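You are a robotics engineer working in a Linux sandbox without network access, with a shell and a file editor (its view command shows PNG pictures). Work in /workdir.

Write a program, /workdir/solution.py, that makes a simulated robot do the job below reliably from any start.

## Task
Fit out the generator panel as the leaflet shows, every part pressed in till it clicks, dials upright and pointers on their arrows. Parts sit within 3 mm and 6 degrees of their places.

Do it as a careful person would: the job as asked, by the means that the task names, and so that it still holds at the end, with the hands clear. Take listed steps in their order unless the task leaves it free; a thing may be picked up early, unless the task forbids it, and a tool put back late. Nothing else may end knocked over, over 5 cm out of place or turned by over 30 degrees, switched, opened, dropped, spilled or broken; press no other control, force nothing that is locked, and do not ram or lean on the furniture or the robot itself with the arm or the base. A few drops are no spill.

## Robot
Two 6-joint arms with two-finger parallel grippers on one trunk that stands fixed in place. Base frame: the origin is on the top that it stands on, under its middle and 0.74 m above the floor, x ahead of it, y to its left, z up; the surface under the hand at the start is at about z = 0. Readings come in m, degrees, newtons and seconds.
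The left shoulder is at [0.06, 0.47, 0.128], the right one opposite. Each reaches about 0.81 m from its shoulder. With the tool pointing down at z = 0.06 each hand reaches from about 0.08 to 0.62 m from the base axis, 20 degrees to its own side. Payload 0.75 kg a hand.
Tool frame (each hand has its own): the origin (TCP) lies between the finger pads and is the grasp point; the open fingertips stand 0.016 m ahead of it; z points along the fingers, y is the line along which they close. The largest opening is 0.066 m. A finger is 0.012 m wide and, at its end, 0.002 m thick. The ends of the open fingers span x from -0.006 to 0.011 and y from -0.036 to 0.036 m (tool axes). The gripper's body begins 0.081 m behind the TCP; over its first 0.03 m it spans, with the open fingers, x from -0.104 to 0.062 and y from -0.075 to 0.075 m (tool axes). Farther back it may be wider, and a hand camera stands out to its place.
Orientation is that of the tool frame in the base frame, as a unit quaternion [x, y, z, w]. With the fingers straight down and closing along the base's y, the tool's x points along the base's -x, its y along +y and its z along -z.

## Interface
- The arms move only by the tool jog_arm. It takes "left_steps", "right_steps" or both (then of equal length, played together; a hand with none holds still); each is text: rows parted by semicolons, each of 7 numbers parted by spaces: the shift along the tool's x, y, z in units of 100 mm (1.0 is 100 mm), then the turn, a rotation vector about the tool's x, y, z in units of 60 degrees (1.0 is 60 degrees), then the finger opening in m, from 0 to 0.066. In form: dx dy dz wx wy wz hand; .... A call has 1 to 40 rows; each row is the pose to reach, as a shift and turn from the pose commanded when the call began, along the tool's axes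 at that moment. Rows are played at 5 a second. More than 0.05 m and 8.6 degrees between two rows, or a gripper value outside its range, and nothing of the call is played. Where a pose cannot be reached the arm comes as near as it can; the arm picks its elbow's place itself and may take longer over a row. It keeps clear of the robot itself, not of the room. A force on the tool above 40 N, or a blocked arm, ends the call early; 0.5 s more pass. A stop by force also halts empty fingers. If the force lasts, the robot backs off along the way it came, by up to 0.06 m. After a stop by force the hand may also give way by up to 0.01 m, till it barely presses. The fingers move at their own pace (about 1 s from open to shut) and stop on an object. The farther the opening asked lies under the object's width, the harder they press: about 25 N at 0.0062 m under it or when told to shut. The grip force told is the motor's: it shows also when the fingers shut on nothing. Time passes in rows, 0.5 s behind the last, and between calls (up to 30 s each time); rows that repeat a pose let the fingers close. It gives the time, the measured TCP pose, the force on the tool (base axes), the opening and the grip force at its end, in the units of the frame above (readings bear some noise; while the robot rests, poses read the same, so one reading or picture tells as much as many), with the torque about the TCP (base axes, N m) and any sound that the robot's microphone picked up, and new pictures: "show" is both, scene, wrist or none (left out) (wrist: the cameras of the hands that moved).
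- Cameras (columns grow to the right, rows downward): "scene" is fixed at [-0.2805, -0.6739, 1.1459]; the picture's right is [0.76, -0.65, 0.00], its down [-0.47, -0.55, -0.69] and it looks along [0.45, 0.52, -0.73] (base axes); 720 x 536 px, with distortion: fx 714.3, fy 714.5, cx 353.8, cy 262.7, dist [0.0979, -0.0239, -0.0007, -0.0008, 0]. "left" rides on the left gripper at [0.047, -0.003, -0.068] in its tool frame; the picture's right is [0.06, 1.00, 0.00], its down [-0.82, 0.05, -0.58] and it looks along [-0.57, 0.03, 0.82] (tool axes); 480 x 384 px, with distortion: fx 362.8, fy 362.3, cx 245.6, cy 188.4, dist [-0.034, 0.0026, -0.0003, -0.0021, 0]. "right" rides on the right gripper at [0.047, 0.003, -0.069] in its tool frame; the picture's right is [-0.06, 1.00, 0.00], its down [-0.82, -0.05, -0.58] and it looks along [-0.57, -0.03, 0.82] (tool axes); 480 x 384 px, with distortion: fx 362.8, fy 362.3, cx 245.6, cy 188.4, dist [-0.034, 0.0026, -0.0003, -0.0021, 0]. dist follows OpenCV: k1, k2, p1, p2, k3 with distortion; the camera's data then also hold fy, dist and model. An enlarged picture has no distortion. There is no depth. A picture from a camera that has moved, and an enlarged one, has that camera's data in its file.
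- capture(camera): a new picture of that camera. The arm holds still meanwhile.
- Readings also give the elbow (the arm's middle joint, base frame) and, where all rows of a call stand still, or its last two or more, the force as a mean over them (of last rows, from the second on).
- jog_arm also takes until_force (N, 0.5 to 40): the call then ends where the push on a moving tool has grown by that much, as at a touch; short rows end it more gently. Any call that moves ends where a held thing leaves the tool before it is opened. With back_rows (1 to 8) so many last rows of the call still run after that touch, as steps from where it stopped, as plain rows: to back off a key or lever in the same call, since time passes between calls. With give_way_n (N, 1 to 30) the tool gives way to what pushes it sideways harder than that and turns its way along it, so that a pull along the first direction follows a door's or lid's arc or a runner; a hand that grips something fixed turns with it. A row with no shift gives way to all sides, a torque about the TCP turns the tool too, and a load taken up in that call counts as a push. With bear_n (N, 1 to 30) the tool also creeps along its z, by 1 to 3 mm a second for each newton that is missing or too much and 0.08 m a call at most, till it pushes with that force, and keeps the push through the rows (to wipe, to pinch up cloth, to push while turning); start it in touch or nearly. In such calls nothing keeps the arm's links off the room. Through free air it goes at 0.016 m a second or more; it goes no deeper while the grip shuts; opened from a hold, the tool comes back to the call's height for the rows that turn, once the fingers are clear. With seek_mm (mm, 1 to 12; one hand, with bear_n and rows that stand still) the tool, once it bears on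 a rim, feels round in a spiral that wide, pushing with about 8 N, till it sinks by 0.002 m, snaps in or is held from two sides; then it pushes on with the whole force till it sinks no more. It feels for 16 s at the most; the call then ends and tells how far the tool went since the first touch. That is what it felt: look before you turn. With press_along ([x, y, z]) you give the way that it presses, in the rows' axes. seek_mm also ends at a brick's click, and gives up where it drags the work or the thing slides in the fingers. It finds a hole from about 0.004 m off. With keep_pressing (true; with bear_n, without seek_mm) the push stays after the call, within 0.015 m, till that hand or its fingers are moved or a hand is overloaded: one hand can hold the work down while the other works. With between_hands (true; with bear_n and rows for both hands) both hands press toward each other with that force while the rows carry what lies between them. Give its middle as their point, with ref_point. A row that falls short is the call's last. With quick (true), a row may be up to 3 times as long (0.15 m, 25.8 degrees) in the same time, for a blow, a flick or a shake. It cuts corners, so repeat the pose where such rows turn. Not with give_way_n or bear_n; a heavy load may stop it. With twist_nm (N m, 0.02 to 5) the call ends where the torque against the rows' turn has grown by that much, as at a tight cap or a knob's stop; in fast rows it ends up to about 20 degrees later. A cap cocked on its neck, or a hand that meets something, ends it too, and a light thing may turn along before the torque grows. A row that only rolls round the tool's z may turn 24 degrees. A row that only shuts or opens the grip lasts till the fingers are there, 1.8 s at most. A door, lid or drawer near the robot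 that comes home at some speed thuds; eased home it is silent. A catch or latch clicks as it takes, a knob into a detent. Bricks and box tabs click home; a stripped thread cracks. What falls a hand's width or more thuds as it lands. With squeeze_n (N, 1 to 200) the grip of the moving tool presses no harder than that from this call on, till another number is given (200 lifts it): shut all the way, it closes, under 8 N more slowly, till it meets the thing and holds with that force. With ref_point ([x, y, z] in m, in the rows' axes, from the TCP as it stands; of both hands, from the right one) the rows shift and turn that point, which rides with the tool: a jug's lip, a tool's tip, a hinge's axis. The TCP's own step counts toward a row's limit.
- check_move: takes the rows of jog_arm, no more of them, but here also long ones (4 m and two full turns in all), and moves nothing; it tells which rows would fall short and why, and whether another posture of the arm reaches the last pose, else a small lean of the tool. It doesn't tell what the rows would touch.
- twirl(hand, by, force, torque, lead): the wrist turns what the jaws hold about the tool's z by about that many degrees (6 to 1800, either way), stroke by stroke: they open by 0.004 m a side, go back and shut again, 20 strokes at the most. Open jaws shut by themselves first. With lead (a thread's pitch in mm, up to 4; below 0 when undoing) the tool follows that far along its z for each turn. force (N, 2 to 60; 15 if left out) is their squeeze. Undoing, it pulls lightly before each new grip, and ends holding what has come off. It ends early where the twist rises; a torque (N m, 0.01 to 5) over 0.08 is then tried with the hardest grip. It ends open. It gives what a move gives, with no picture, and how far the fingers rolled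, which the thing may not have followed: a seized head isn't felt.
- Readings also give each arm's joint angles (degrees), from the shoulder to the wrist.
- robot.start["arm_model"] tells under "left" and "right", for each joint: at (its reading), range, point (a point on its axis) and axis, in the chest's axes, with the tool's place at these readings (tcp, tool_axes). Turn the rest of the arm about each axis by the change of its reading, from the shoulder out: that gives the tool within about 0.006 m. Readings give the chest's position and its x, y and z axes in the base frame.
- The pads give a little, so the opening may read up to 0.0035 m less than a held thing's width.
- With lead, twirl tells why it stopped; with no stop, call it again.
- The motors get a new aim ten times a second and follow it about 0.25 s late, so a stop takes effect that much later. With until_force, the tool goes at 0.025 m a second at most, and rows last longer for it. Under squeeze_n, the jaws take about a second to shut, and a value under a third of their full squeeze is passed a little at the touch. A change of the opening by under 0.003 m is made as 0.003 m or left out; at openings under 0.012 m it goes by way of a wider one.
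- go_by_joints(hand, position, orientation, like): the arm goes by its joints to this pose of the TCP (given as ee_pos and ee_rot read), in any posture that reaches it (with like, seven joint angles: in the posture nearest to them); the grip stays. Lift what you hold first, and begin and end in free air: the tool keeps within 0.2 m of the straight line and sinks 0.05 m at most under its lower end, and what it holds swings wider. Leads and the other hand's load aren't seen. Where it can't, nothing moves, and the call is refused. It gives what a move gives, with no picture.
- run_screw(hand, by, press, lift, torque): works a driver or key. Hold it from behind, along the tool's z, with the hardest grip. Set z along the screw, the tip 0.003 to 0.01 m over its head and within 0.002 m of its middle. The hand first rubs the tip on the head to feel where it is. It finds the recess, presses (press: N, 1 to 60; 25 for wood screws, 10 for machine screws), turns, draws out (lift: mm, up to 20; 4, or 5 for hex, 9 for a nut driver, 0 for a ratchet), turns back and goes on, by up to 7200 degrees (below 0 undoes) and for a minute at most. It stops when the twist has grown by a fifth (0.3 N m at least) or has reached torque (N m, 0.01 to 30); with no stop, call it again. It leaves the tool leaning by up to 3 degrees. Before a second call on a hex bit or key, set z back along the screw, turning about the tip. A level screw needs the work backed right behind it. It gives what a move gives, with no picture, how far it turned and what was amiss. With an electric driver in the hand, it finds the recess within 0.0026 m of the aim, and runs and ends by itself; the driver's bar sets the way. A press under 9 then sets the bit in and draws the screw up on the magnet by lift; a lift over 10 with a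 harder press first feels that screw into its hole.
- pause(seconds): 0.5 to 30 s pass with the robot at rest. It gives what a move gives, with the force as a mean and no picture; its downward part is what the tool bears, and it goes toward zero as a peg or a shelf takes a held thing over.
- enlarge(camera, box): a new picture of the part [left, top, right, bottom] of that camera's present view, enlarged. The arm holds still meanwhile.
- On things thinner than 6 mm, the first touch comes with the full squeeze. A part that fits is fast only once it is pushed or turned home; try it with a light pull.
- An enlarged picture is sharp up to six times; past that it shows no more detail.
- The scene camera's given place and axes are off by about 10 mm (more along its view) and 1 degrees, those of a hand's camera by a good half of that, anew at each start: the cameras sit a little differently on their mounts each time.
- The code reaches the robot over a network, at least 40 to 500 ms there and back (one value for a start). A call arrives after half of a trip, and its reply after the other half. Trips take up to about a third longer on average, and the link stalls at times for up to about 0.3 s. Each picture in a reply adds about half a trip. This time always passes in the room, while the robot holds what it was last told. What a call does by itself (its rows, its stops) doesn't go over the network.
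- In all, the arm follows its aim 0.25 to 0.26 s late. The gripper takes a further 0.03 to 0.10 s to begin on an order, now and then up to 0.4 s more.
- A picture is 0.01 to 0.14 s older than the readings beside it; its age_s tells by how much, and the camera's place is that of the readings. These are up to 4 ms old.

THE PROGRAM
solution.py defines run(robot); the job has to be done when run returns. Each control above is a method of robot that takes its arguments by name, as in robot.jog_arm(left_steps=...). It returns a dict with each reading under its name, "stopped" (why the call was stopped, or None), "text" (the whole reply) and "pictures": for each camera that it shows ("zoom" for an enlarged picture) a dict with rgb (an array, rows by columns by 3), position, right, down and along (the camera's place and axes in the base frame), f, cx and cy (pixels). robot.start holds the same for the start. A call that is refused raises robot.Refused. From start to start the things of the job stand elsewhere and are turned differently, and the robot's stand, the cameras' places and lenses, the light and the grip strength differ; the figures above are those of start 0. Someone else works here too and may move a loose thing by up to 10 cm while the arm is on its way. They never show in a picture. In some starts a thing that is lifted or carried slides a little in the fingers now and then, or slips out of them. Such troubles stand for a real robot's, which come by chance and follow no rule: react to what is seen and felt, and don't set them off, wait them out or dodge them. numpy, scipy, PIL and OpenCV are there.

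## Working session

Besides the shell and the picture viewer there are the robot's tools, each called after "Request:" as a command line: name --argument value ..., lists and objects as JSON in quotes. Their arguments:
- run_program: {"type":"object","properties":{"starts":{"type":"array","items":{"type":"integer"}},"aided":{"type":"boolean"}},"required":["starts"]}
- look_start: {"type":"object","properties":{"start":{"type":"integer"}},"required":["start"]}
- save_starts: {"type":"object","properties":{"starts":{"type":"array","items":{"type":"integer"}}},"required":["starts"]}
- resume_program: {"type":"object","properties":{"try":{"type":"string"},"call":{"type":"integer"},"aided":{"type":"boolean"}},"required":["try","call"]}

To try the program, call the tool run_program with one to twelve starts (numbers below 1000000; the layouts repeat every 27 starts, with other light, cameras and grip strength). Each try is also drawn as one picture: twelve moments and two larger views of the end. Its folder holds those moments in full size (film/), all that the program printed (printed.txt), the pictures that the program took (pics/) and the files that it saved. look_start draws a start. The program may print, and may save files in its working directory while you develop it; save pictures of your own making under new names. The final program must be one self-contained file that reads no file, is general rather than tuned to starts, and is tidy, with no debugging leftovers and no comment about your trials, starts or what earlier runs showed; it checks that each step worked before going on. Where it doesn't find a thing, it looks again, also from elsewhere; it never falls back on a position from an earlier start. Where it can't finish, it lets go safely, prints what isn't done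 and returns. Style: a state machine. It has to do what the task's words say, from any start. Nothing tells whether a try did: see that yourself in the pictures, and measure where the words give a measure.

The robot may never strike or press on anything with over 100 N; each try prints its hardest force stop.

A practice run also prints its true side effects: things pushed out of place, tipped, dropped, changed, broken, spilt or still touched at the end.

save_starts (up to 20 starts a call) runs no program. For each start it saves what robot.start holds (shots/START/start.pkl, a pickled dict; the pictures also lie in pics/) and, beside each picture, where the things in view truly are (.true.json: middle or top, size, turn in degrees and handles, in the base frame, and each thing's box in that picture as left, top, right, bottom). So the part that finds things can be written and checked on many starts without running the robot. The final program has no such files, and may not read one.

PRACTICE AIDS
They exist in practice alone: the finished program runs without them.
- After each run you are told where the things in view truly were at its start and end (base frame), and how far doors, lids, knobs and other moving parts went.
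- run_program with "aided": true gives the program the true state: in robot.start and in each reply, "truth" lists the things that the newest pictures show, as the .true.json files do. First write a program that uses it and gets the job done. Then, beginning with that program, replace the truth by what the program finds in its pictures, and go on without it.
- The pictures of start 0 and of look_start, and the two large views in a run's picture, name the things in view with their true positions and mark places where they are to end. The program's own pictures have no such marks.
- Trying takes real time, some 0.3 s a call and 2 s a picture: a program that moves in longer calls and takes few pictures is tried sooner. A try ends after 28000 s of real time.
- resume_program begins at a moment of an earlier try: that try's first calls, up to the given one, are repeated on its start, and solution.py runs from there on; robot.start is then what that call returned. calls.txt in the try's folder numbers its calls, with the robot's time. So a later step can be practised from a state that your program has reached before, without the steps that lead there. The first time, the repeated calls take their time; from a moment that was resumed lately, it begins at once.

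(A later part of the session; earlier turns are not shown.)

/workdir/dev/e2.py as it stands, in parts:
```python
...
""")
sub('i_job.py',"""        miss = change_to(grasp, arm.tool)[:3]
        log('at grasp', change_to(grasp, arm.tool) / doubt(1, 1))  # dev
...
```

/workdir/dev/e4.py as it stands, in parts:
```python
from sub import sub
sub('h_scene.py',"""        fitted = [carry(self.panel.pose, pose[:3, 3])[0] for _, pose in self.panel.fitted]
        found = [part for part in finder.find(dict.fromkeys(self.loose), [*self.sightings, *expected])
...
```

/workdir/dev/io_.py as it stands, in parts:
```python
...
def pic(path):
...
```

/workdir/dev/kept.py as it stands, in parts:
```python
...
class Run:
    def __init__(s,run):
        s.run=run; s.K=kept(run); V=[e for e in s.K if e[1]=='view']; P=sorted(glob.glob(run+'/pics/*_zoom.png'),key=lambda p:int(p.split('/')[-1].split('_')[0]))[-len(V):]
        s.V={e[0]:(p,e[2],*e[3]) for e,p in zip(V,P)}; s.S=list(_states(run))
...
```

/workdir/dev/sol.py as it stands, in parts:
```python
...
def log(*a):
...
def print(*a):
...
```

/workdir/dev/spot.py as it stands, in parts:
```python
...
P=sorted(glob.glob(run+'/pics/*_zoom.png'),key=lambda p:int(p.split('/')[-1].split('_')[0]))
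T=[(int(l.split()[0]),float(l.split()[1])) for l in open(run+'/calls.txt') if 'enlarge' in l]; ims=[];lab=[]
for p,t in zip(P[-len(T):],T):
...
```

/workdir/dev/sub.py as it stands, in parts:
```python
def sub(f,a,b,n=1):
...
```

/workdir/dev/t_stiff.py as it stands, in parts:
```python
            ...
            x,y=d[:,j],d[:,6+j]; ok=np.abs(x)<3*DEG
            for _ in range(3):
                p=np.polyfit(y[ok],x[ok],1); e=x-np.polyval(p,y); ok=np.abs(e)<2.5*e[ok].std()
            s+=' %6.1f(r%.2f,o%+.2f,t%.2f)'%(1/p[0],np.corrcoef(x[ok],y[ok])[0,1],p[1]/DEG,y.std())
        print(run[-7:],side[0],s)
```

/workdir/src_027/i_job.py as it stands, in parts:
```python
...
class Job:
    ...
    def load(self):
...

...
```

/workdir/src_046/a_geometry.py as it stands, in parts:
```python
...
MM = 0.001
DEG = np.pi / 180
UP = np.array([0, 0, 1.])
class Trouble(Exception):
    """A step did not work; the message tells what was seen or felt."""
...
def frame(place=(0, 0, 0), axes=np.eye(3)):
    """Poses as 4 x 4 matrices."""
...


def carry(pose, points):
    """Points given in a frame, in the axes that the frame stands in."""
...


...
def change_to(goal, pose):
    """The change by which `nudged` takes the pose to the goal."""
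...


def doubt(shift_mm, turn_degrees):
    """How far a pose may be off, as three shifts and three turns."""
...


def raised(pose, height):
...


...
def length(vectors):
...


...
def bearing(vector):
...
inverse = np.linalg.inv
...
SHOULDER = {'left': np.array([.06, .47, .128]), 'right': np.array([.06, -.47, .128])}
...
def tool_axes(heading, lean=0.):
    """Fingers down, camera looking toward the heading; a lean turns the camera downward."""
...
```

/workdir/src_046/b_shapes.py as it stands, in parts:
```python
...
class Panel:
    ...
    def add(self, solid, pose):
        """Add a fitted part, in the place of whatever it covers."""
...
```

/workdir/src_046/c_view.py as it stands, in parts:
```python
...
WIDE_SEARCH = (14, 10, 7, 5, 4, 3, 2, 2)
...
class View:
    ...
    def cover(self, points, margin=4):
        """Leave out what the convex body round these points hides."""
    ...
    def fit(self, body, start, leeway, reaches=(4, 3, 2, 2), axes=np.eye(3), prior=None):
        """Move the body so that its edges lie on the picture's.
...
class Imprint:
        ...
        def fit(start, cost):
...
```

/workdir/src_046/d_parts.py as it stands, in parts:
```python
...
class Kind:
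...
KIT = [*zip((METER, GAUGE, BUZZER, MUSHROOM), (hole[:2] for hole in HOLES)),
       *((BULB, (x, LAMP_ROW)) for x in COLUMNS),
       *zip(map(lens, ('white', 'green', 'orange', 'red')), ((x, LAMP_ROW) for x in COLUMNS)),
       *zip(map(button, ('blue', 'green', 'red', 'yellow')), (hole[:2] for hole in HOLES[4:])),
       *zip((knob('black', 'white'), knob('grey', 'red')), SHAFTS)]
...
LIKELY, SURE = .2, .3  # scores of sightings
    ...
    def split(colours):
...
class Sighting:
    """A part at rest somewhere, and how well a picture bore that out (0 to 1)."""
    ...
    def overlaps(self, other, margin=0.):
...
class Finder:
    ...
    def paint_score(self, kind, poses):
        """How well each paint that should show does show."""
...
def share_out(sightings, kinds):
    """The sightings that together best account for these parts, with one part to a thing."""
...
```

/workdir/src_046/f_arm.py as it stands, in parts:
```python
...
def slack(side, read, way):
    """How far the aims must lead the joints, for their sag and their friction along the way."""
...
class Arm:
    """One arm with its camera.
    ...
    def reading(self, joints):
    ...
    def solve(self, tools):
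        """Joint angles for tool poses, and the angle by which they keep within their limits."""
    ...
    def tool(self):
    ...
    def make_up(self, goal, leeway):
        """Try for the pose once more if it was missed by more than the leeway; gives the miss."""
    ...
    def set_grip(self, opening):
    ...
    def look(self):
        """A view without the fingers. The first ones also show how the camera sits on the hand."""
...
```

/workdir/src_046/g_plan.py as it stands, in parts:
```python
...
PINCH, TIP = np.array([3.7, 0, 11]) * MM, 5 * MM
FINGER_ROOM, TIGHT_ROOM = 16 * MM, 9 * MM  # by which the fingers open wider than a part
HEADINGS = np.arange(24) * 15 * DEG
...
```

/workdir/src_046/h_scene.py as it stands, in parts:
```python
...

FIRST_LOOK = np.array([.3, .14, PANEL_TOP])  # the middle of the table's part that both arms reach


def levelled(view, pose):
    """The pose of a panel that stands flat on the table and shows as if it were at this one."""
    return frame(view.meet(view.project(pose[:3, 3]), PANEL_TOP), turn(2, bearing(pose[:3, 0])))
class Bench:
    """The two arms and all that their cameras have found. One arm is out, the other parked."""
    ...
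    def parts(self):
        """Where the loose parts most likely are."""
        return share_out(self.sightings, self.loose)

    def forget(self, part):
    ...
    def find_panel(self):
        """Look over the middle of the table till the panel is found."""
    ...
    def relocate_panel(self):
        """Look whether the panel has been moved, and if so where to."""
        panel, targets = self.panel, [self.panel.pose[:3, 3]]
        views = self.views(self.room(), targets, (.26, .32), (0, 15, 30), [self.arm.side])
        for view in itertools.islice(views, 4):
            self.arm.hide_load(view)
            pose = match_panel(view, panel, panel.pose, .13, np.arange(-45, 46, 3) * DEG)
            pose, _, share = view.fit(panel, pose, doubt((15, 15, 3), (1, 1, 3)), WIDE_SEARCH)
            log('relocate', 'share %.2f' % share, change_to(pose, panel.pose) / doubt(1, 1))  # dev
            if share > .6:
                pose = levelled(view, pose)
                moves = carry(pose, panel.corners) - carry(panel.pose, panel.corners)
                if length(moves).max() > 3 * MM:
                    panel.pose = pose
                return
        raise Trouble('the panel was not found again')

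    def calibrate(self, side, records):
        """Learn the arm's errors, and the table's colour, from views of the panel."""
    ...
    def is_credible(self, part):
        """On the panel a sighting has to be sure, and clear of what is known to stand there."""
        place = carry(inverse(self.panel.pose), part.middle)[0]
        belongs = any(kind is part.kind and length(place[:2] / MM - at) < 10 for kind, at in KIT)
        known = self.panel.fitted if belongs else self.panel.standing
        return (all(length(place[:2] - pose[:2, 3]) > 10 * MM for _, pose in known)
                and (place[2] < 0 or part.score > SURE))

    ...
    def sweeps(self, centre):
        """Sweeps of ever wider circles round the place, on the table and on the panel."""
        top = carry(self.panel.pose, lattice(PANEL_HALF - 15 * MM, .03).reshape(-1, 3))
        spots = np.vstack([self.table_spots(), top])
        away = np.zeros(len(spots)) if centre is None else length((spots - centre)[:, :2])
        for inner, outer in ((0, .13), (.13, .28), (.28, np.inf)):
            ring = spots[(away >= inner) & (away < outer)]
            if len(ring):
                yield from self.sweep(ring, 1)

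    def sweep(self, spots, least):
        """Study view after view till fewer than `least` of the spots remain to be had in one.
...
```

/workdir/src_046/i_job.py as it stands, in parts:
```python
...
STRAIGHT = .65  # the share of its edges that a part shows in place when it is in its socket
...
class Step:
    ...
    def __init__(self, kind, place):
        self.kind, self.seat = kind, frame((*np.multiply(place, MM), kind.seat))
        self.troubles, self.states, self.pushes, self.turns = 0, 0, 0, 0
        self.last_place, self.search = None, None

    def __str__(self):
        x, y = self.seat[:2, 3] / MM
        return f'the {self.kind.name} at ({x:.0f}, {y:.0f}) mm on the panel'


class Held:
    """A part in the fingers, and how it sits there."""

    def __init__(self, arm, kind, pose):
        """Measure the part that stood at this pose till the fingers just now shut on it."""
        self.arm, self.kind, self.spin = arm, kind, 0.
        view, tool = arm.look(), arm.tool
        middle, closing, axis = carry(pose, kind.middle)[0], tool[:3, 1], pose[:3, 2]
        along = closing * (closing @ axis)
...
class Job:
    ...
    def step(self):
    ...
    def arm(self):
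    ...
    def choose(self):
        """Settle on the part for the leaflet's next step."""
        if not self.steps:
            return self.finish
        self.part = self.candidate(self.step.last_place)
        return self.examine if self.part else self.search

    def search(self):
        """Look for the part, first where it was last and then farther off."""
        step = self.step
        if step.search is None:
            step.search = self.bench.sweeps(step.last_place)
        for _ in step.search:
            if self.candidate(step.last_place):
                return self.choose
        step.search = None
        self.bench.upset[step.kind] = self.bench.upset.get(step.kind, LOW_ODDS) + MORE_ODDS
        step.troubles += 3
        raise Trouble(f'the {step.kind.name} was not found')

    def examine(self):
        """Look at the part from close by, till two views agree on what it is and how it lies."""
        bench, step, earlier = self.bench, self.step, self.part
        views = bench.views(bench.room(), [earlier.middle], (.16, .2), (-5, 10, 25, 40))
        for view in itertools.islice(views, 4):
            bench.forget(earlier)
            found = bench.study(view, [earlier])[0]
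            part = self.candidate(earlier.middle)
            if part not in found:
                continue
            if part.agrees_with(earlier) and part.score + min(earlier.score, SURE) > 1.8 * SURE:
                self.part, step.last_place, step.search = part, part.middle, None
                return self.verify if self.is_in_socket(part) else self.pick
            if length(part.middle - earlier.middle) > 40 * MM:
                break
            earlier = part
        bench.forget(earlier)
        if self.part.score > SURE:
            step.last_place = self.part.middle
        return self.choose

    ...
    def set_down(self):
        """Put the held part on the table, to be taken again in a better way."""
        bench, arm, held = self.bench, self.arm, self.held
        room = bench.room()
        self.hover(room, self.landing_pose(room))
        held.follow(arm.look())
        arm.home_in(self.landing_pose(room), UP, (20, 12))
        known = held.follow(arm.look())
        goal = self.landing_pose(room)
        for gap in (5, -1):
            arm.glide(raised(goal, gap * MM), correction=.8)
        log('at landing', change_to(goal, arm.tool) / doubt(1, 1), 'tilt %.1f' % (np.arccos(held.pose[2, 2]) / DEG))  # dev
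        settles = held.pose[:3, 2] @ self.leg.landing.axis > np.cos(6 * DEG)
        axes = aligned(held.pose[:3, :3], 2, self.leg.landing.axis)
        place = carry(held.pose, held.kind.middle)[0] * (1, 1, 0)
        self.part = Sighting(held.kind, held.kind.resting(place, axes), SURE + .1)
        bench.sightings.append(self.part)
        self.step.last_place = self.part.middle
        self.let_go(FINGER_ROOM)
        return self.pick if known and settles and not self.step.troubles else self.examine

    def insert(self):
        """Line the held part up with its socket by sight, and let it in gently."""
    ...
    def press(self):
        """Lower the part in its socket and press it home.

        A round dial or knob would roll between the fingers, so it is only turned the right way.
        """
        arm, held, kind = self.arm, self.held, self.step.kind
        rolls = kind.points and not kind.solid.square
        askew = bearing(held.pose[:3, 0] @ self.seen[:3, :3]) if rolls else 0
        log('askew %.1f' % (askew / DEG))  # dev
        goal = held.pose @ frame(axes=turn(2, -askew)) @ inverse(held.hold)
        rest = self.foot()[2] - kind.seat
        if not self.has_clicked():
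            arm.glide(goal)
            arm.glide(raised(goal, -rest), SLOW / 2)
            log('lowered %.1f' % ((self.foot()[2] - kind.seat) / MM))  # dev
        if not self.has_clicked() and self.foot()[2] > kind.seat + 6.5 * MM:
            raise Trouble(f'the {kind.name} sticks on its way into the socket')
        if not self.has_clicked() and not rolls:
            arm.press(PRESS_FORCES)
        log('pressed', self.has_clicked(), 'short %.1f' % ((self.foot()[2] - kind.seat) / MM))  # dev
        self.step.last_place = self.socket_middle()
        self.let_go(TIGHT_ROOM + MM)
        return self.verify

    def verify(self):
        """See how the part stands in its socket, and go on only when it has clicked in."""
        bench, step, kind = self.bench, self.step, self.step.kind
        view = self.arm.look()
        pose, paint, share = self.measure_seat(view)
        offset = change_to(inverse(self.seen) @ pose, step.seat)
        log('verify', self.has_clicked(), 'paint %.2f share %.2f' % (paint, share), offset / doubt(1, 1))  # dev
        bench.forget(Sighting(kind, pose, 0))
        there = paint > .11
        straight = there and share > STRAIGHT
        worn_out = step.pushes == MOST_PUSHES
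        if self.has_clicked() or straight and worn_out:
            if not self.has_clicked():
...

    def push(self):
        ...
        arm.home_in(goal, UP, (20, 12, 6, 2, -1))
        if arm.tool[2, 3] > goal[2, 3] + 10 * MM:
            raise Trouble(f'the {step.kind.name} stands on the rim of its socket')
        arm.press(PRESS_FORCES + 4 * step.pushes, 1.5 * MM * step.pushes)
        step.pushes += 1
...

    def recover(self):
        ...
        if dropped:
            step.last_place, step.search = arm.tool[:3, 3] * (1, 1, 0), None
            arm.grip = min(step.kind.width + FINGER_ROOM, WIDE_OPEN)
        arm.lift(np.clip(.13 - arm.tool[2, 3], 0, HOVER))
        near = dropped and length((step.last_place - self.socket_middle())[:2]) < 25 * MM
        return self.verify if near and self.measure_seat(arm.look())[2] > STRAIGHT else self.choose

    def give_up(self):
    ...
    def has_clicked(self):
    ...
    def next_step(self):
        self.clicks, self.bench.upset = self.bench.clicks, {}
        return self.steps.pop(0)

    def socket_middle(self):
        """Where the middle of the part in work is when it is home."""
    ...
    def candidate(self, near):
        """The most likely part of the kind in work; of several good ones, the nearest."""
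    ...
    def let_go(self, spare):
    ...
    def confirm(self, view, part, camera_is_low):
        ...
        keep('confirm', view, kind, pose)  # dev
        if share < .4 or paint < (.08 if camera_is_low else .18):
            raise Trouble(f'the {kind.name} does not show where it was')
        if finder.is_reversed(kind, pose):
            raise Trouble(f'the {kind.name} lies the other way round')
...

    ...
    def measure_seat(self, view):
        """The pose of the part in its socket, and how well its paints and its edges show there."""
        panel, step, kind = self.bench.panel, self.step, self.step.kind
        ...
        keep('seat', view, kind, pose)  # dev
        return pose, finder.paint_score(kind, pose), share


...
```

View /workdir/v/m.jpg

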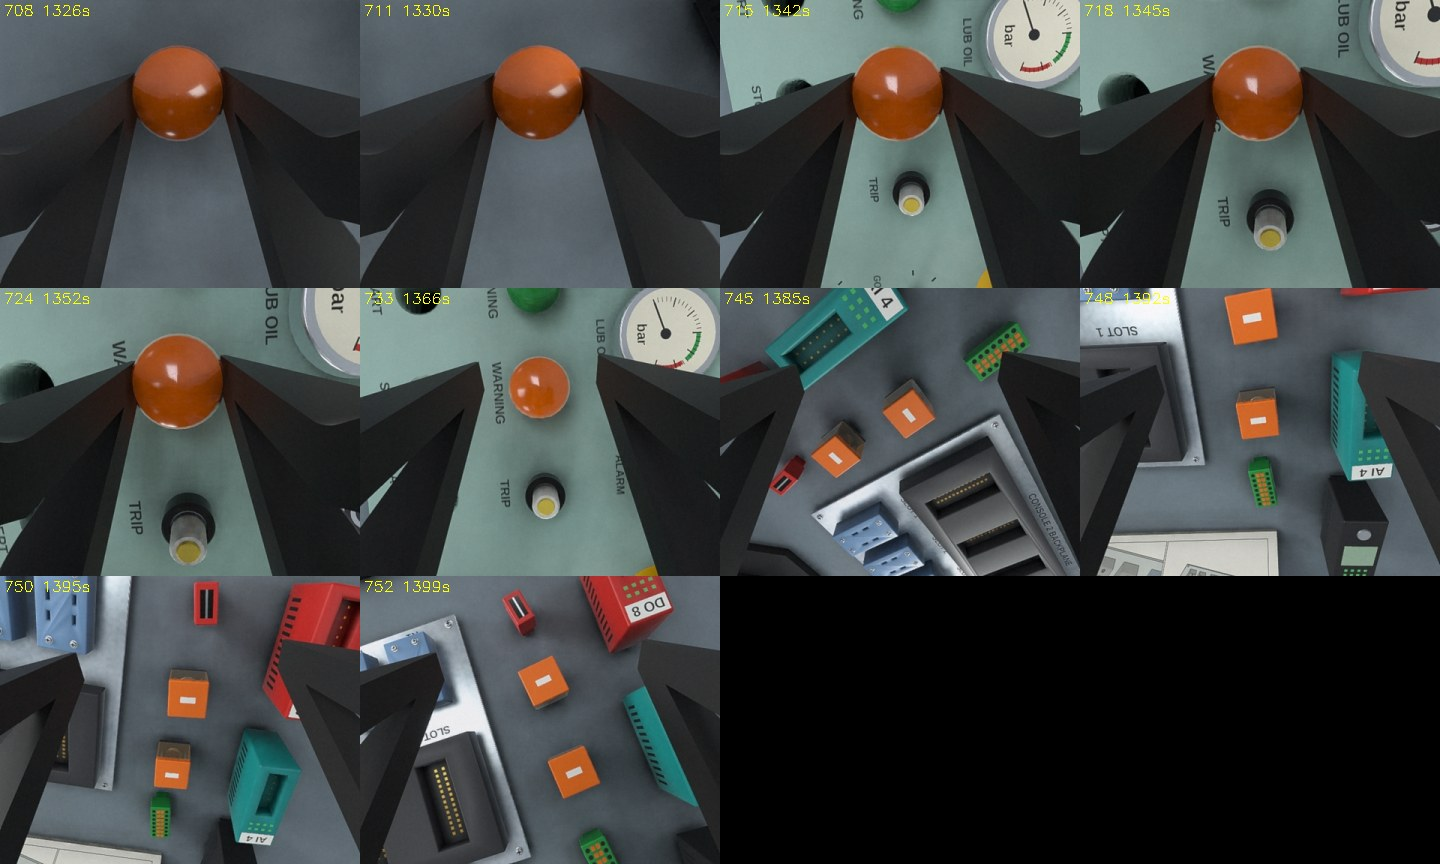

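```bash
cd /workdir && cat > solution.py <<'E'
import pickle
def run(robot):
    s=robot.start
    print({k:v for k,v in s.items() if k.startswith('right') or k in('stopped','time_s')})
    r=robot.enlarge(camera='right',box=[0,0,480,384]); c=robot.capture(camera='scene')
    pickle.dump((s,r,c),open('probe.pkl','wb'))
E
cat src/g_plan.py | sed -n 1,75p; grep -n "^LIMITS\|^MOST_FOLD\|^PINCH\|^TIP" -A2 src/*.py
```

```text
from f_arm import *  # build: drop


# ------------------------------------------------------------------ planning

# Where the pads pinch, in the tool frame, and how far the fingertips reach past that.
PINCH, TIP = np.array([3.7, 0, 11]) * MM, 5 * MM
FINGER_ROOM, TIGHT_ROOM = 16 * MM, 9 * MM  # by which the fingers open wider than a part
HEADINGS = np.arange(24) * 15 * DEG
LEAST_LEAN, MOST_LEAN, SOCKET_LEAN = -52, 45, 30  # degrees
# By how many degrees the hand may be off square to a lying part: round its axis, and round UP.
OFF_SQUARE = np.array([*itertools.product((0, -8, 8, -15, 15, -23, 23, -30, 30),
                                          (0, -10, 10, -20, 20))])
UPRIGHT, LYING, INVERTED = range(3)
LEG_COST = 8

# One way to hold a part at rest: the hand's heading from the part's (an index to HEADINGS),
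# its lean in degrees, and a key that is the same wherever the part sits so in the fingers.
Stance = collections.namedtuple('Stance', 'rest offset lean hold')
# Where a held part goes, with the hand's axes there: a spot on the table, or None for its socket.
Landing = collections.namedtuple('Landing', 'spot axis axes')
# One picking up and putting down: the arm, the tool's pose, the part's width between the
# fingers, how much wider they open, and the landing.
Leg = collections.namedtuple('Leg', 'side grasp width spare landing')


def rest_of(pose):
    return UPRIGHT if pose[2, 2] > .55 else INVERTED if pose[2, 2] < -.55 else LYING


def stances(kind):
    """All ways to hold the part: by its sides, at any angle to the fingers, or by its ends."""
    tilt = min(max(kind.lying, 83), 90)
    for angle in range(-175, 181, 5):
        ways = [(LYING, 0, angle + tilt, 0), (LYING, 12, angle - tilt, 0)]
        for offset in range(0, 24, 6 if kind.solid.square else 1):
            ways += [(UPRIGHT, offset, angle, offset if kind.points else 0),
                     (INVERTED, offset, angle % 360 - 180, 0)]
        yield from (Stance(rest, offset, lean, (angle, spin)) for rest, offset, lean, spin in ways
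                    if LEAST_LEAN <= lean <= MOST_LEAN)
    for offset, lean in itertools.product((6, 18), range(-45, 46, 9)):
        yield Stance(LYING, offset, lean, 'ends')


def width_of(kind, stance):
    return kind.solid.height if stance.hold == 'ends' else kind.width


def grasps(kind, stance, pose, axes):
    """Tool poses with these axes that pinch the part, with the fingertips clear of its ground.

    Also gives by how much they had to stay short for that.
    """
    def tips(hand):
        """How far below the pinch the fingertips need room."""
        return np.abs(hand[..., 2, :]) @ (TIP, width_of(kind, stance) / 2 + 3 * MM, TIP) + 2 * MM

    pinch = kind.middle if stance.hold == 'ends' else kind.pinch
    if stance.rest == UPRIGHT and abs(stance.lean) <= SOCKET_LEAN:
        pinch = np.maximum(pinch, (tips(tool_axes(0., stance.lean * DEG)) + MM - kind.seat) * UP)
    place = carry(pose, pinch)[0]
    ground = max(carry(pose, kind.solid.rims[0])[:, 2].min(), PANEL_TOP * (place[2] > PANEL_TOP))
    short = np.maximum(ground + tips(axes) - place[2], 0)
    back = UP - axes[..., 2, 1:2] * axes[..., 1]
    return frame(place + back * (short / back[..., 2])[..., None] - axes @ PINCH, axes), short


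def awkwardness(room, arm, tools, opening):
    """The cost of working at these tool poses; infinite where the arm cannot."""
    joints, margins = arm.solve(tools)
    costs, able = np.full(margins.shape, np.inf), margins > DEG
    gaps = room.clearance(arm.side, joints[able], min(opening, WIDE_OPEN))
    bend = arm.solve(raised(tools[able], 40 * MM))[0][:, 2]
    costs[able] = (np.where(gaps > 1.5 * MM, 10 * np.exp(-gaps / (5 * MM)), np.inf)
                   + 4 * np.exp(-margins[able] / (4 * DEG)) + 3 * (1 + tools[able][:, 2, 2])
src/a_geometry.py:128:LIMITS = {side: np.array([(least, -95, 15, -125, 12, -168), (most, 67, 160, 125, 122, 168)]) * DEG
src/a_geometry.py-129-          for side, least, most in (('left', -76.5, 63.5), ('right', -63.5, 76.5))}
src/a_geometry.py:130:MOST_FOLD = 232 * DEG  # of elbow and wrist together, or the hand would meet the upper arm
src/a_geometry.py-131-
src/a_geometry.py-132-
--
src/g_plan.py:7:PINCH, TIP = np.array([3.7, 0, 11]) * MM, 5 * MM
src/g_plan.py-8-FINGER_ROOM, TIGHT_ROOM = 16 * MM, 9 * MM  # by which the fingers open wider than a part
src/g_plan.py-9-HEADINGS = np.arange(24) * 15 * DEG
```

Request:
resume_program --try "046_start274" --call 741

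```text
start 274: the program ran to its end; ended at 1379 s after 2 calls; force stops 0; side effects: none; picture: runs/047_start274/film.png
truly, at the start (base frame, m): generator panel middle [0.32, 0.11, 0.033], turned -90.0 degrees; square speed meter middle [0.524, 0.391, 0.02], turned -73.0 degrees; round oil gauge middle [0.434, -0.139, 0.02], turned -47.0 degrees; alarm buzzer middle [0.389, 0.34, 0.017], turned 52.0 degrees; red mushroom button middle [0.177, -0.13, 0.024], turned 102.0 degrees; panel bulb middle [0.31, 0.32, 0.007], turned -161.0 degrees; panel bulb middle [0.478, 0.04, 0.007], turned 143.0 degrees; panel bulb middle [0.142, 0.233, 0.007], turned 70.0 degrees; white lamp lens middle [0.304, -0.196, 0.014], turned -70.0 degrees; green lamp lens middle [0.305, 0.417, 0.014], turned -30.0 degrees; orange lamp lens middle [0.508, -0.182, 0.014], turned -25.0 degrees; red lamp lens middle [0.233, 0.487, 0.014], turned -77.0 degrees; blue push button middle [0.1, 0.07, 0.013], turned -172.0 degrees; green push button middle [0.472, 0.299, 0.013], turned -94.0 degrees; red push button middle [0.351, -0.125, 0.013], turned -132.0 degrees; yellow push button middle [0.21, 0.36, 0.013], turned -144.0 degrees
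truly, at the end (base frame, m): generator panel middle [0.32, 0.11, 0.033], turned -90.0 degrees; square speed meter middle [0.38, 0.228, 0.044], turned -90.0 degrees; round oil gauge middle [0.38, 0.152, 0.044], turned -91.0 degrees; alarm buzzer middle [0.38, 0.08, 0.049], turned -105.0 degrees; red mushroom button middle [0.38, -0.002, 0.056], turned -33.0 degrees; panel bulb middle [0.314, 0.073, 0.064], turned 128.0 degrees; white lamp lens middle [0.314, 0.238, 0.067], turned -115.0 degrees; green lamp lens middle [0.314, 0.183, 0.067], turned -134.0 degrees; orange lamp lens middle [0.314, 0.128, 0.068], turned 96.0 degrees; red lamp lens middle [0.233, 0.487, 0.014], turned -77.0 degrees; blue push button middle [0.1, 0.07, 0.013], turned -172.0 degrees; green push button middle [0.472, 0.299, 0.013], turned -94.0 degrees; red push button middle [0.351, -0.125, 0.013], turned -132.0 degrees; yellow push button middle [0.21, 0.36, 0.013], turned -144.0 degrees; black pointer knob middle [0.459, 0.439, 0.009], turned 45.0 degrees; grey pointer knob middle [0.457, 0.091, 0.009], turned -125.0 degrees
{'stopped': None, 'time_s': 1377.9, 'right_ee_pos': [0.3154, 0.1215, 0.1168], 'right_ee_rot': [0.692, 0.676, 0.162, -0.195], 'right_ft_force': [5.1, 6.9, 3.6], 'right_mean force': [-0.8, -1.78, 1.94], 'right_moment': [-0.26, 0.22, 0.12], 'right_opening': 0.0061, 'right_gripper_force': 0.0, 'right_joint angles': [61.9, 46.8, 0.0, 43.0, 16.9, 65.7, 149.6], 'right_elbow': [0.182, -0.241, 0.2898], "right joints allow a turn about the tool's z of": [20.0, -320.0]}
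```

```bash
cd /workdir && cp dev/final_046.py solution.py && ls runs/047_start274 runs/047_start274/pics | tail -12 && python3 - <<'E'
import pickle,cv2,numpy as np
s,r,c=pickle.load(open('runs/047_start274/probe.pkl','rb'))
z=r['pictures']['zoom']; print({k:v for k,v in z.items() if k!='rgb'})
a=z['rgb'][...,::-1]; b=c['pictures']['scene']['rgb'][...,::-1]
cv2.imwrite('v/m.jpg',np.hstack([cv2.resize(a,(750,600)),cv2.resize(b[170:370,230:480],(750,600),interpolation=cv2.INTER_CUBIC)]))
E
```

```text
film
film.png
pics
printed.txt
probe.pkl
solution.py

runs/047_start274/pics:
801_zoom.json
801_zoom.png
802_scene.json
802_scene.png
{'position': array([0.3229, 0.1289, 0.2001]), 'right': array([ 0.9945, -0.0647, -0.0823]), 'down': array([-0.056 , -0.993 ,  0.1043]), 'along': array([-0.0884, -0.0991, -0.9911]), 'f': 352.6, 'cx': 244.3, 'cy': 188.1, 'age_s': 0.131}
```

View /workdir/v/m.jpg

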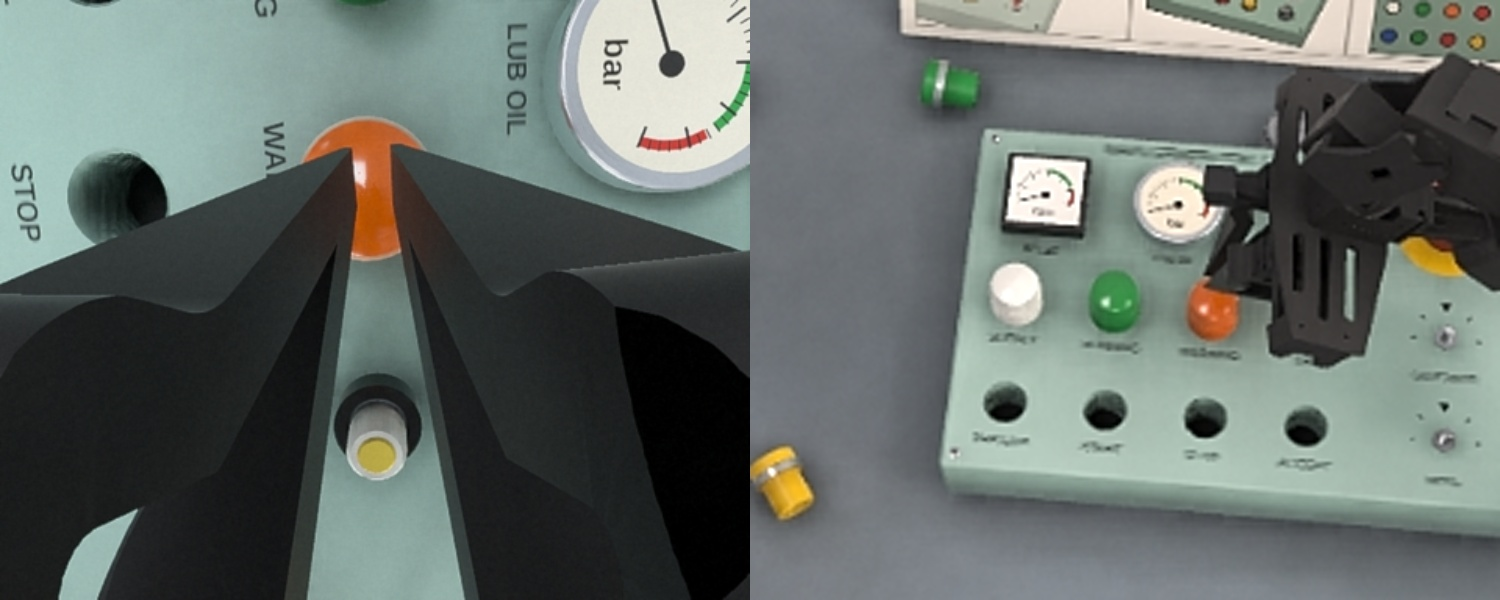

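Request:
save_starts --starts '[274]'

```text
shots/274: start.pkl, pics/000_scene.true.json, pics/000_right.true.json, pics/000_left.true.json
```

```bash
cd /workdir && cat dev/io_.py | head -20; cd dev && cat > t_274.py <<'E'
from kept import *; import sol,json,types
sol.log=print
run='/workdir/runs/046_start274'
P=sorted(glob.glob(run+'/pics/*_zoom.png'),key=lambda p:int(p.split('/')[-1].split('_')[0]))
N=[int(l.split()[0]) for l in open(run+'/calls.txt') if 'enlarge' in l]; PIC=dict(zip(N,P))
start=pickle.load(open('/workdir/shots/274/start.pkl','rb'))
class Fake:
    def __init__(s): s.start=start; s.q=list(N)
    def enlarge(s,**k):
        n=s.q.pop(0); s.n=n; return {'pictures':{'zoom':pic(PIC[n]) if isinstance(n,int) else n}}
Arm.relax=lambda s:None; Bench.go=lambda s,*a:None; Bench.park=lambda s,*a:None
sol.keep=lambda *a:None; Arm.look=sol._look
F=Fake(); b=Bench(F); rec_=[]
b.find_panel()
for side in SHOULDER: b.calibrate(side,rec_)
print('panel',b.panel.pose[:3,3]/MM,bearing(b.panel.pose[:3,0])/DEG); 
for a in b.arms.values(): print(a.side,a.errors/DEG,a.mounted,change_to(a.mount,a.told_mount)/doubt(1,1))
pickle.dump((b.panel.pose,{s:(a.errors,a.mount,a.table) for s,a in b.arms.items()}),open('/tmp/cal274.pkl','wb'))
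for k,(x,y) in KIT[:10]: b.panel.add(k.solid,frame((x*MM,y*MM,k.seat)))
K,at=KIT[10]; seat=frame((at[0]*MM,at[1]*MM,K.seat)); arm=b.arms['right']
probe=pickle.load(open('/workdir/runs/047_start274/probe.pkl','rb'))[1]['pictures']['zoom']
for n,op in ((715,.027),(718,.027),(724,.027),(733,.038),(probe,.006)):
    F.q=[n]; arm.opening=op; v=arm.look(); v.cover(carry(b.panel.pose@seat,K.solid.rims[0]),8)
    print(n if isinstance(n,int) else 'probe','tool',arm.tool[:3,3]/MM,'q',arm.read/DEG,'tip',carry(arm.tool,PINCH+TIP*UP)[0]/MM)
    for lw in (doubt(2,.5),doubt(10,3)):
        pose,_,share=v.fit(b.panel,b.panel.pose,lw,WIDE_SEARCH); print('    share %.2f'%share,'top',carry(pose@seat,2*K.middle)[0]/MM,change_to(pose,b.panel.pose)[3:]/DEG)
print('nominal top',carry(b.panel.pose@seat,2*K.middle)[0]/MM)
E
python3 t_274.py 2>&1 | cut -c1-200
```

```text
import json,cv2,numpy as np,pickle,glob
def pic(path):
    j=json.load(open(path[:-4]+'.json')); j=j.get('camera',j) if isinstance(j.get('camera'),dict) else j
    z={k:(np.array(v) if isinstance(v,list) else v) for k,v in j.items()}; z['rgb']=cv2.imread(path)[:,:,::-1].copy(); return z
def rec(run):
    f=open(run+'/rec.pkl','rb'); L=[]
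    try:
        while 1: L.append(pickle.load(f))
    except EOFError: pass
    return L
fingers left 0.9714285714285714 [-9.57  3.15  0.68  0.5   0.73  0.15]
overview 0.7842261904761905 [326.91 105.82  54.16]
calibrate left share 0.80 [-3.39  1.5  -3.48  0.61 -1.62  0.22]
calibrate left share 0.86 [-0.78 -1.21  2.36 -0.36  0.24 -0.83]
calibrate left share 0.85 [ 0.02 -1.58 -0.01 -0.06 -0.22  0.76]
calibrate left share 0.89 [ 0.72  0.39 -0.3  -0.1  -0.37  0.16]
calibrate left share 0.86 [ 0.67  0.13  0.12  0.21 -0.46 -0.06]
calibrate left share 0.88 [ 0.16  0.14 -0.53  0.43  0.55 -0.01]
fingers right 1.0 [ 8.25 -0.5  -3.15  0.19  1.    0.08]
calibrate right share 0.91 [-4.11 17.11  5.5   3.11  3.23  1.3 ]
calibrate right share 0.94 [-1.26 -1.75  0.08  0.19  0.25 -0.65]
calibrate right share 0.89 [-0.62 -2.43 -2.03 -0.17 -0.    0.08]
calibrate right share 0.85 [-1.61  1.08 -0.77  0.13 -0.01  0.06]
calibrate right share 0.92 [-0.22 -1.18  0.3   0.57 -0.    0.14]
calibrate right share 0.88 [-0.74  0.25 -1.07 -0.23  0.44  0.24]
panel [317.97 108.89  52.  ] -89.82884153051394
left [[ 0.63  0.14 -0.08 -1.92  0.92  0.06]
 [-0.38 -0.1   0.08  0.21  0.22 -0.02]] True [10.43 -3.89  0.09 -0.5  -0.73 -0.15]
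right [[ 1.35  0.5  -0.1  -4.33  1.11 -1.1 ]
 [-0.22  0.06  0.   -0.02  0.04  0.01]] True [-7.1   0.22  3.82 -0.19 -1.   -0.08]
715 tool [310.98 120.5  121.47] q [ 62.55  49.5   34.62  15.47  72.59 153.63] tip [310.94 130.47 108.42]
    share 0.84 top [312.31 126.73  79.89] [-0.22  0.06 -0.13]
    share 0.84 top [312.32 126.74  79.87] [-0.24  0.07 -0.14]
718 tool [311.57 120.02  89.79] q [ 62.62  50.37  38.68  15.24  68.88 152.92] tip [311.51 129.71  76.53]
    share 0.82 top [312.17 126.47  80.03] [ 0.14 -0.14 -0.11]
    share 0.82 top [312.2  126.49  79.94] [ 0.06 -0.18 -0.14]
724 tool [312.02 119.76  76.08] q [ 62.44  48.94  44.39  16.19  63.42 151.27] tip [311.99 129.77  63.06]
    share 0.82 top [312.13 126.34  80.02] [ 0.22  0.03 -0.07]
    share 0.83 top [312.13 126.23  80.06] [ 0.39  0.06 -0.06]
733 tool [311.66 117.37 118.1 ] q [ 62.05  40.84  53.52  18.42  55.61 148.58] tip [312.12 128.85 106.36]
    share 0.83 top [312.31 126.28  80.57] [ 0.07  0.05 -0.1 ]
    share 0.84 top [312.32 126.31  80.57] [ 0.01  0.03 -0.11]
probe tool [313.89 117.96 106.62] q [ 61.95  47.12  42.36  16.87  66.22 149.75] tip [313.72 128.26  93.84]
    share 0.81 top [312.17 126.44  80.05] [-0.12 -0.19 -0.13]
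    share 0.79 top [312.25 126.67  79.9 ] [-0.52 -0.16 -0.2 ]
nominal top [311.92 126.87  81.5 ]
```

```bash
cd /workdir/dev && cat >> t_274.py <<'E'
print('---')
T=arm.tool; top=np.array([312.3,126.3,80.6])*MM
print('lean',np.arccos(-T[2,2])/DEG)
axes=tool_axes(HEADINGS[:,None]*0+np.arange(0,360,1)[:,None]*DEG,np.arange(-30,31,5)*DEG).reshape(-1,3,3)
ax=axes[np.argmax(np.einsum('nij,ij->n',axes,T[:3,:3]))]; goal=frame(top-ax@(PINCH+TIP*UP),ax)
print('off goal',change_to(T,goal)/doubt(1,1))
for g in (36,20,12,6,2,-1,-11):
    w=arm.reading(arm.solve(raised(goal,g*MM))[0]); print(g,w/DEG)
print('read',arm.read/DEG,'slack0',slack('right',w,0*w)/DEG,'slack+',slack('right',w,0*w+1)/DEG)
E
python3 t_274.py 2>&1 | sed -n '/^---/,$p'; sed -n 1,400p ../runs/042_start127/log.txt >/dev/null; grep -h " pushed " ../runs/0[34]*/log.txt | python3 -c "
import sys,re,numpy as np
A=np.array([[float(x) for x in re.findall(r'\[([^\]]*)\]',l)[-1].split()] for l in sys.stdin]); print(len(A),np.percentile(A[:,2],[0,1,5,50,95,99,100]))"; grep -l "stands on the rim" ../runs/*/log.txt ../runs/*/printed.txt; grep -h "at grasp\|at mouth" ../runs/04*/log.txt | python3 -c "
import sys,re,numpy as np
A=np.array([float(re.findall(r'\[([^\]]*)\]',l)[-1].split()[2]) for l in sys.stdin]); print(len(A),np.percentile(A,[0,1,5,50,95,99,100]))"
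```

```text
---
lean 25.831747457092057
Traceback (most recent call last):
  File "/workdir/dev/t_274.py", line 31, in <module>
    axes=tool_axes(HEADINGS[:,None]*0+np.arange(0,360,1)[:,None]*DEG,np.arange(-30,31,5)*DEG).reshape(-1,3,3)
                   ~~~~~~~~~~~~~~~~~~^~~~~~~~~~~~~~~~~~~~~~~~~~~~~~~
ValueError: operands could not be broadcast together with shapes (24,1) (360,1) 
176 [-28.95   -28.3125  -2.6825  -0.245    0.9475   1.145    2.03  ]
../runs/046_start274/printed.txt
514 [-8.27   -2.9067 -0.99    0.22    2.5975  3.8961 10.29  ]
```

```bash
cd /workdir/dev && sed -i 's/HEADINGS\[:,None\]\*0+//' t_274.py && python3 t_274.py 2>&1 | sed -n '/^---/,$p'; sed -n 128,161p ../src/a_geometry.py; sed -n 75,84p ../src/g_plan.py
```

```text
---
lean 25.831747457092057
off goal [ 1.24  1.77 13.09  0.84 -0.61 -0.26]
36 [ 61.89  48.11  35.87  16.65  72.65 150.92]
20 [ 61.89  47.66  39.78  16.9   69.27 150.14]
12 [ 61.89  47.59  41.44  17.03  67.72 149.77]
6 [ 61.89  47.59  42.59  17.13  66.6  149.5 ]
2 [ 61.89  47.62  43.3   17.2   65.88 149.32]
-1 [ 61.89  47.65  43.82  17.25  65.35 149.19]
-11 [ 61.89  47.81  45.42  17.43  63.63 148.75]
read [ 61.95  47.12  42.36  16.87  66.22 149.75] slack0 [ 0.   -1.52 -0.25  0.   -0.07  0.  ] slack+ [ 0.12 -0.39  0.05  0.15  0.11  0.12]
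LIMITS = {side: np.array([(least, -95, 15, -125, 12, -168), (most, 67, 160, 125, 122, 168)]) * DEG
          for side, least, most in (('left', -76.5, 63.5), ('right', -63.5, 76.5))}
MOST_FOLD = 232 * DEG  # of elbow and wrist together, or the hand would meet the upper arm


def tool_axes(heading, lean=0.):
    """Fingers down, camera looking toward the heading; a lean turns the camera downward."""
    return turn(2, heading) @ turn(1, np.pi + np.asarray(lean))


def links(side, joints):
    """The tool's pose, the elbow and the wrist at these joint angles."""
    waist, shoulder, bend, roll, pitch, twist = np.moveaxis(joints, -1, 0)
    upper = turn(2, waist) @ turn(1, shoulder)
    fore = upper @ turn(1, bend)
    hand = fore @ turn(2, roll) @ turn(1, pitch) @ turn(2, twist)
    elbow = SHOULDER[side] + upper @ UPPER_ARM
    wrist = elbow + FOREARM * fore[..., 2]
    return frame(wrist + HAND * hand[..., 2], hand), elbow, wrist


def joints_for(side, tool):
    """Joint angles for tool poses."""
    reach = tool[..., :3, 3] - HAND * tool[..., :3, 2] - SHOULDER[side]
    upper, crook = length(UPPER_ARM), np.arctan2(UPPER_ARM[0], UPPER_ARM[2])
    cosine = (length(reach) ** 2 - upper ** 2 - FOREARM ** 2) / (2 * upper * FOREARM)
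    fold = np.arccos(np.clip(cosine, -1, 1))
    slope = (np.arctan2(length(reach[..., :2]), reach[..., 2])
             - np.arctan2(FOREARM * np.sin(fold), upper + FOREARM * np.cos(fold)))
    waist = bearing(reach)
    hand = turn(1, -slope - fold) @ turn(2, -waist) @ tool[..., :3, :3]
    return np.stack([waist, slope - crook, fold + crook, bearing(hand[..., 2]),
                     np.arccos(np.clip(hand[..., 2, 2], -1, 1)),
                     np.arctan2(hand[..., 2, 1], -hand[..., 2, 0])], -1)
                   + 4 * np.exp(-margins[able] / (4 * DEG)) + 3 * (1 + tools[able][:, 2, 2])
                   + 8 * np.exp((11 * DEG - bend) / (14 * DEG)))
    return costs


class Planner:
    """Finds the cheapest chain of legs that ends with the part in its socket.

    `spots` are the free places on the table, and `whim(count)` gives random extra costs.
    """
```

```bash
cd /workdir && python3 - <<'E'
import sys; sys.path.insert(0,'/workdir/dev')
from sub import sub
# make up a lag before judging the height
sub('i_job.py','''        if arm.tool[2, 3] > goal[2, 3] + 10 * MM:
            raise Trouble(f'the {step.kind.name} stands on the rim of its socket')
''','''        for _ in range(3):
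            miss = arm.make_up(goal, 5 * MM)
        if miss[2] < -10 * MM:
            raise Trouble(f'the fingers did not get down to the top of the {step.kind.name}')
''')
# look at the socket again
sub('i_job.py','''        near = dropped and length((step.last_place - self.socket_middle())[:2]) < 25 * MM
        return self.verify if near and self.measure_seat(arm.look())[2] > STRAIGHT else self.choose
''','''        if length((arm.tool[:3, 3] - self.socket_middle())[:2]) > 25 * MM:
            return self.choose
        arm.set_grip(step.kind.width + FINGER_ROOM)
        _, _, straight = self.measure_seat(arm.look())
        return self.verify if straight else self.choose
''')
sub('i_job.py','''        pose, paint, share = self.measure_seat(view)
        offset = change_to(inverse(self.seen) @ pose, step.seat)
        log('verify', self.has_clicked(), 'paint %.2f share %.2f' % (paint, share), offset / doubt(1, 1))  # dev
        bench.forget(Sighting(kind, pose, 0))
        there = paint > .11
        straight = there and share > STRAIGHT
''','''        pose, there, straight = self.measure_seat(view)
        offset = change_to(inverse(self.seen) @ pose, step.seat)
        log('verify', self.has_clicked(), there, straight, offset / doubt(1, 1))  # dev
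        bench.forget(Sighting(kind, pose, 0))
''')
sub('i_job.py','''        """The pose of the part in its socket, and how well its paints and its edges show there."""''',
'''        """The pose of the part in its socket, whether it is there, and whether it is straight."""''')
sub('i_job.py','''        return pose, finder.paint_score(kind, pose), share
''','''        there = finder.paint_score(kind, pose) > .11
        return pose, there, there and share > STRAIGHT
''')
# near first, and no endless return to look-alikes
sub('i_job.py','''        self.last_place, self.search = None, None
''','''        self.last_place, self.search = None, None
        self.radius = np.inf  # how far from its last place the part is looked for as yet
''')
sub('i_job.py','''        return f'the {self.kind.name} at ({x:.0f}, {y:.0f}) mm on the panel'
''','''        return f'the {self.kind.name} at ({x:.0f}, {y:.0f}) mm on the panel'

    def leave_at(self, place):
        """Note that the part left the fingers here, so that a search for it begins here."""
        self.last_place, self.search, self.radius = place, None, SEARCH_RADII[1]

    def may_be(self, part):
        """Whether the sighting lies within the circle that the search has come to."""
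        return part is not None and (
            self.last_place is None or length((part.middle - self.last_place)[:2]) < self.radius)
''')
sub('i_job.py','''        return self.examine if self.part else self.search
''','''        return self.examine if self.step.may_be(self.part) else self.search
''')
sub('i_job.py','''        for _ in step.search:
            if self.candidate(step.last_place):
                return self.choose
        step.search = None
''','''        for radius in step.search:
            step.radius = max(step.radius, radius)
            if step.may_be(self.candidate(step.last_place)):
                return self.choose
        step.search, step.radius, self.bench.refuted = None, np.inf, []
''')
sub('i_job.py','''        bench.forget(earlier)
        if self.part.score > SURE:
            step.last_place = self.part.middle
''','''        bench.forget(earlier)
        bench.refuted.append(self.part)
        if self.part.score > SURE and step.radius == np.inf:
            step.last_place = self.part.middle
''')
sub('i_job.py','''        self.step.last_place = self.part.middle
        self.let_go(FINGER_ROOM)''','''        self.step.leave_at(self.part.middle)
        self.let_go(FINGER_ROOM)''')
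sub('i_job.py','''        self.step.last_place = self.socket_middle()
''','''        self.step.leave_at(self.socket_middle())
''')
sub('i_job.py','''            step.last_place, step.search = arm.tool[:3, 3] * (1, 1, 0), None
''','''            step.leave_at(arm.tool[:3, 3] * (1, 1, 0))
''')
sub('i_job.py','''        if share < .4 or paint < (.08 if camera_is_low else .18):
''','''        if share < .4 or paint < (.08 if camera_is_low else .18):
            self.bench.refuted.append(part)
''')
sub('i_job.py','''        self.clicks, self.bench.upset = self.bench.clicks, {}
''','''        self.clicks, self.bench.upset, self.bench.refuted = self.bench.clicks, {}, []
''')
sub('h_scene.py','''both arms reach

''','''both arms reach
SEARCH_RADII = 0, .13, .28, np.inf
MOST_REFUTALS = 3  # after so many, a thing is passed over while the search goes on

''')
sub('h_scene.py','''may have fallen, by its kind
''','''may have fallen, by its kind
        self.refuted = []  # the sightings of it that a closer look did not bear out
''')
sub('h_scene.py','''        return share_out(self.sightings, self.loose)
''','''        return share_out([part for part in self.sightings if MOST_REFUTALS > sum(
            other.kind is part.kind and other.overlaps(part) for other in self.refuted)], self.loose)
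''')
sub('h_scene.py','''        known = self.panel.fitted if belongs else self.panel.standing
''','''        known = [(solid, pose) for solid, pose in self.panel.fitted if solid is part.kind.solid
                 ] if belongs else self.panel.standing
''')
sub('h_scene.py','''        """Sweeps of ever wider circles round the place, on the table and on the panel."""''',
'''        """Sweep ever wider circles round the place, on table and panel; yields their radii."""''')
sub('h_scene.py','''        for inner, outer in ((0, .13), (.13, .28), (.28, np.inf)):
            ring = spots[(away >= inner) & (away < outer)]
            if len(ring):
                yield from self.sweep(ring, 1)
''','''        for inner, outer in zip(SEARCH_RADII, SEARCH_RADII[1:]):
            ring = spots[(away >= inner) & (away < outer)]
            if len(ring):
                yield from (outer for _ in self.sweep(ring, 1))
''')
E
grep -n "fitted\|standing" src/b_shapes.py; python3 dev/build.py && python3 dev/lint.py
python3 - <<'E'
import glob,re,collections
C=collections.Counter()
for f in sorted(glob.glob('/workdir/runs/0[34]*/log.txt')):
    if not re.search('runs/0(3[3-9]|4)',f): continue
    n=0;kind=None
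    for l in open(f):
        m=re.search(r'== (\w+) (.*) cpu',l)
        if m and m[1]=='examine': n+=1; kind=m[2]
        if m and m[1] in('insert','set_down','verify') and n:
            C[n]+=1
            if n>3: print(f[14:-8],kind,n)
            n=0
print(sorted(C.items()))
E
```

```text
135:        self.pose, self.fitted = None, []
136:        self.standing = [(HOLDER, frame((x * MM, LAMP_ROW * MM, 0))) for x in COLUMNS]
137:        self.standing += [(SHAFT, frame((x * MM, y * MM, 0))) for x, y in SHAFTS]
152:        for solid, pose in self.standing:
160:        for solid, pose in self.standing:
167:        """Add a fitted part, in the place of whatever it covers."""
168:        self.fitted.append((solid, pose))
169:        self.standing = [(other, at) for other, at in self.standing if other.radius > solid.radius
180:                for solid, pose in self.standing]
195:        for solid, pose in self.standing:
2431 lines
unused global MOST_REFUTALS
033_start13 bulb 4
034_start1 buzzer 7
034_start10 buzzer 12
034_start15 mushroom button 15
034_start3 oil gauge 4
034_start5 buzzer 4
035_start2 oil gauge 5
035_start23 oil gauge 6
036_start11 speed meter 5
036_start14 oil gauge 15
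036_start23 oil gauge 16
036_start7 oil gauge 19
036_start9 buzzer 4
039_start34 white lens 31
042_start126 bulb 5
[(1, 742), (2, 34), (3, 12), (4, 4), (5, 3), (6, 1), (7, 1), (12, 1), (15, 2), (16, 1), (19, 1), (31, 1)]Traceback (most recent call last):
  File "<stdin>", line 98, in <module>
  File "/workdir/dev/sub.py", line 2, in sub
    s=open('/workdir/src/'+f).read(); assert s.count(a)>=1,(f,a); open('/workdir/src/'+f,'w').write(s.replace(a,b,n))
                                             ^^^^^^^^^^^^^
AssertionError: ('h_scene.py', 'may have fallen, by its kind\n')
```

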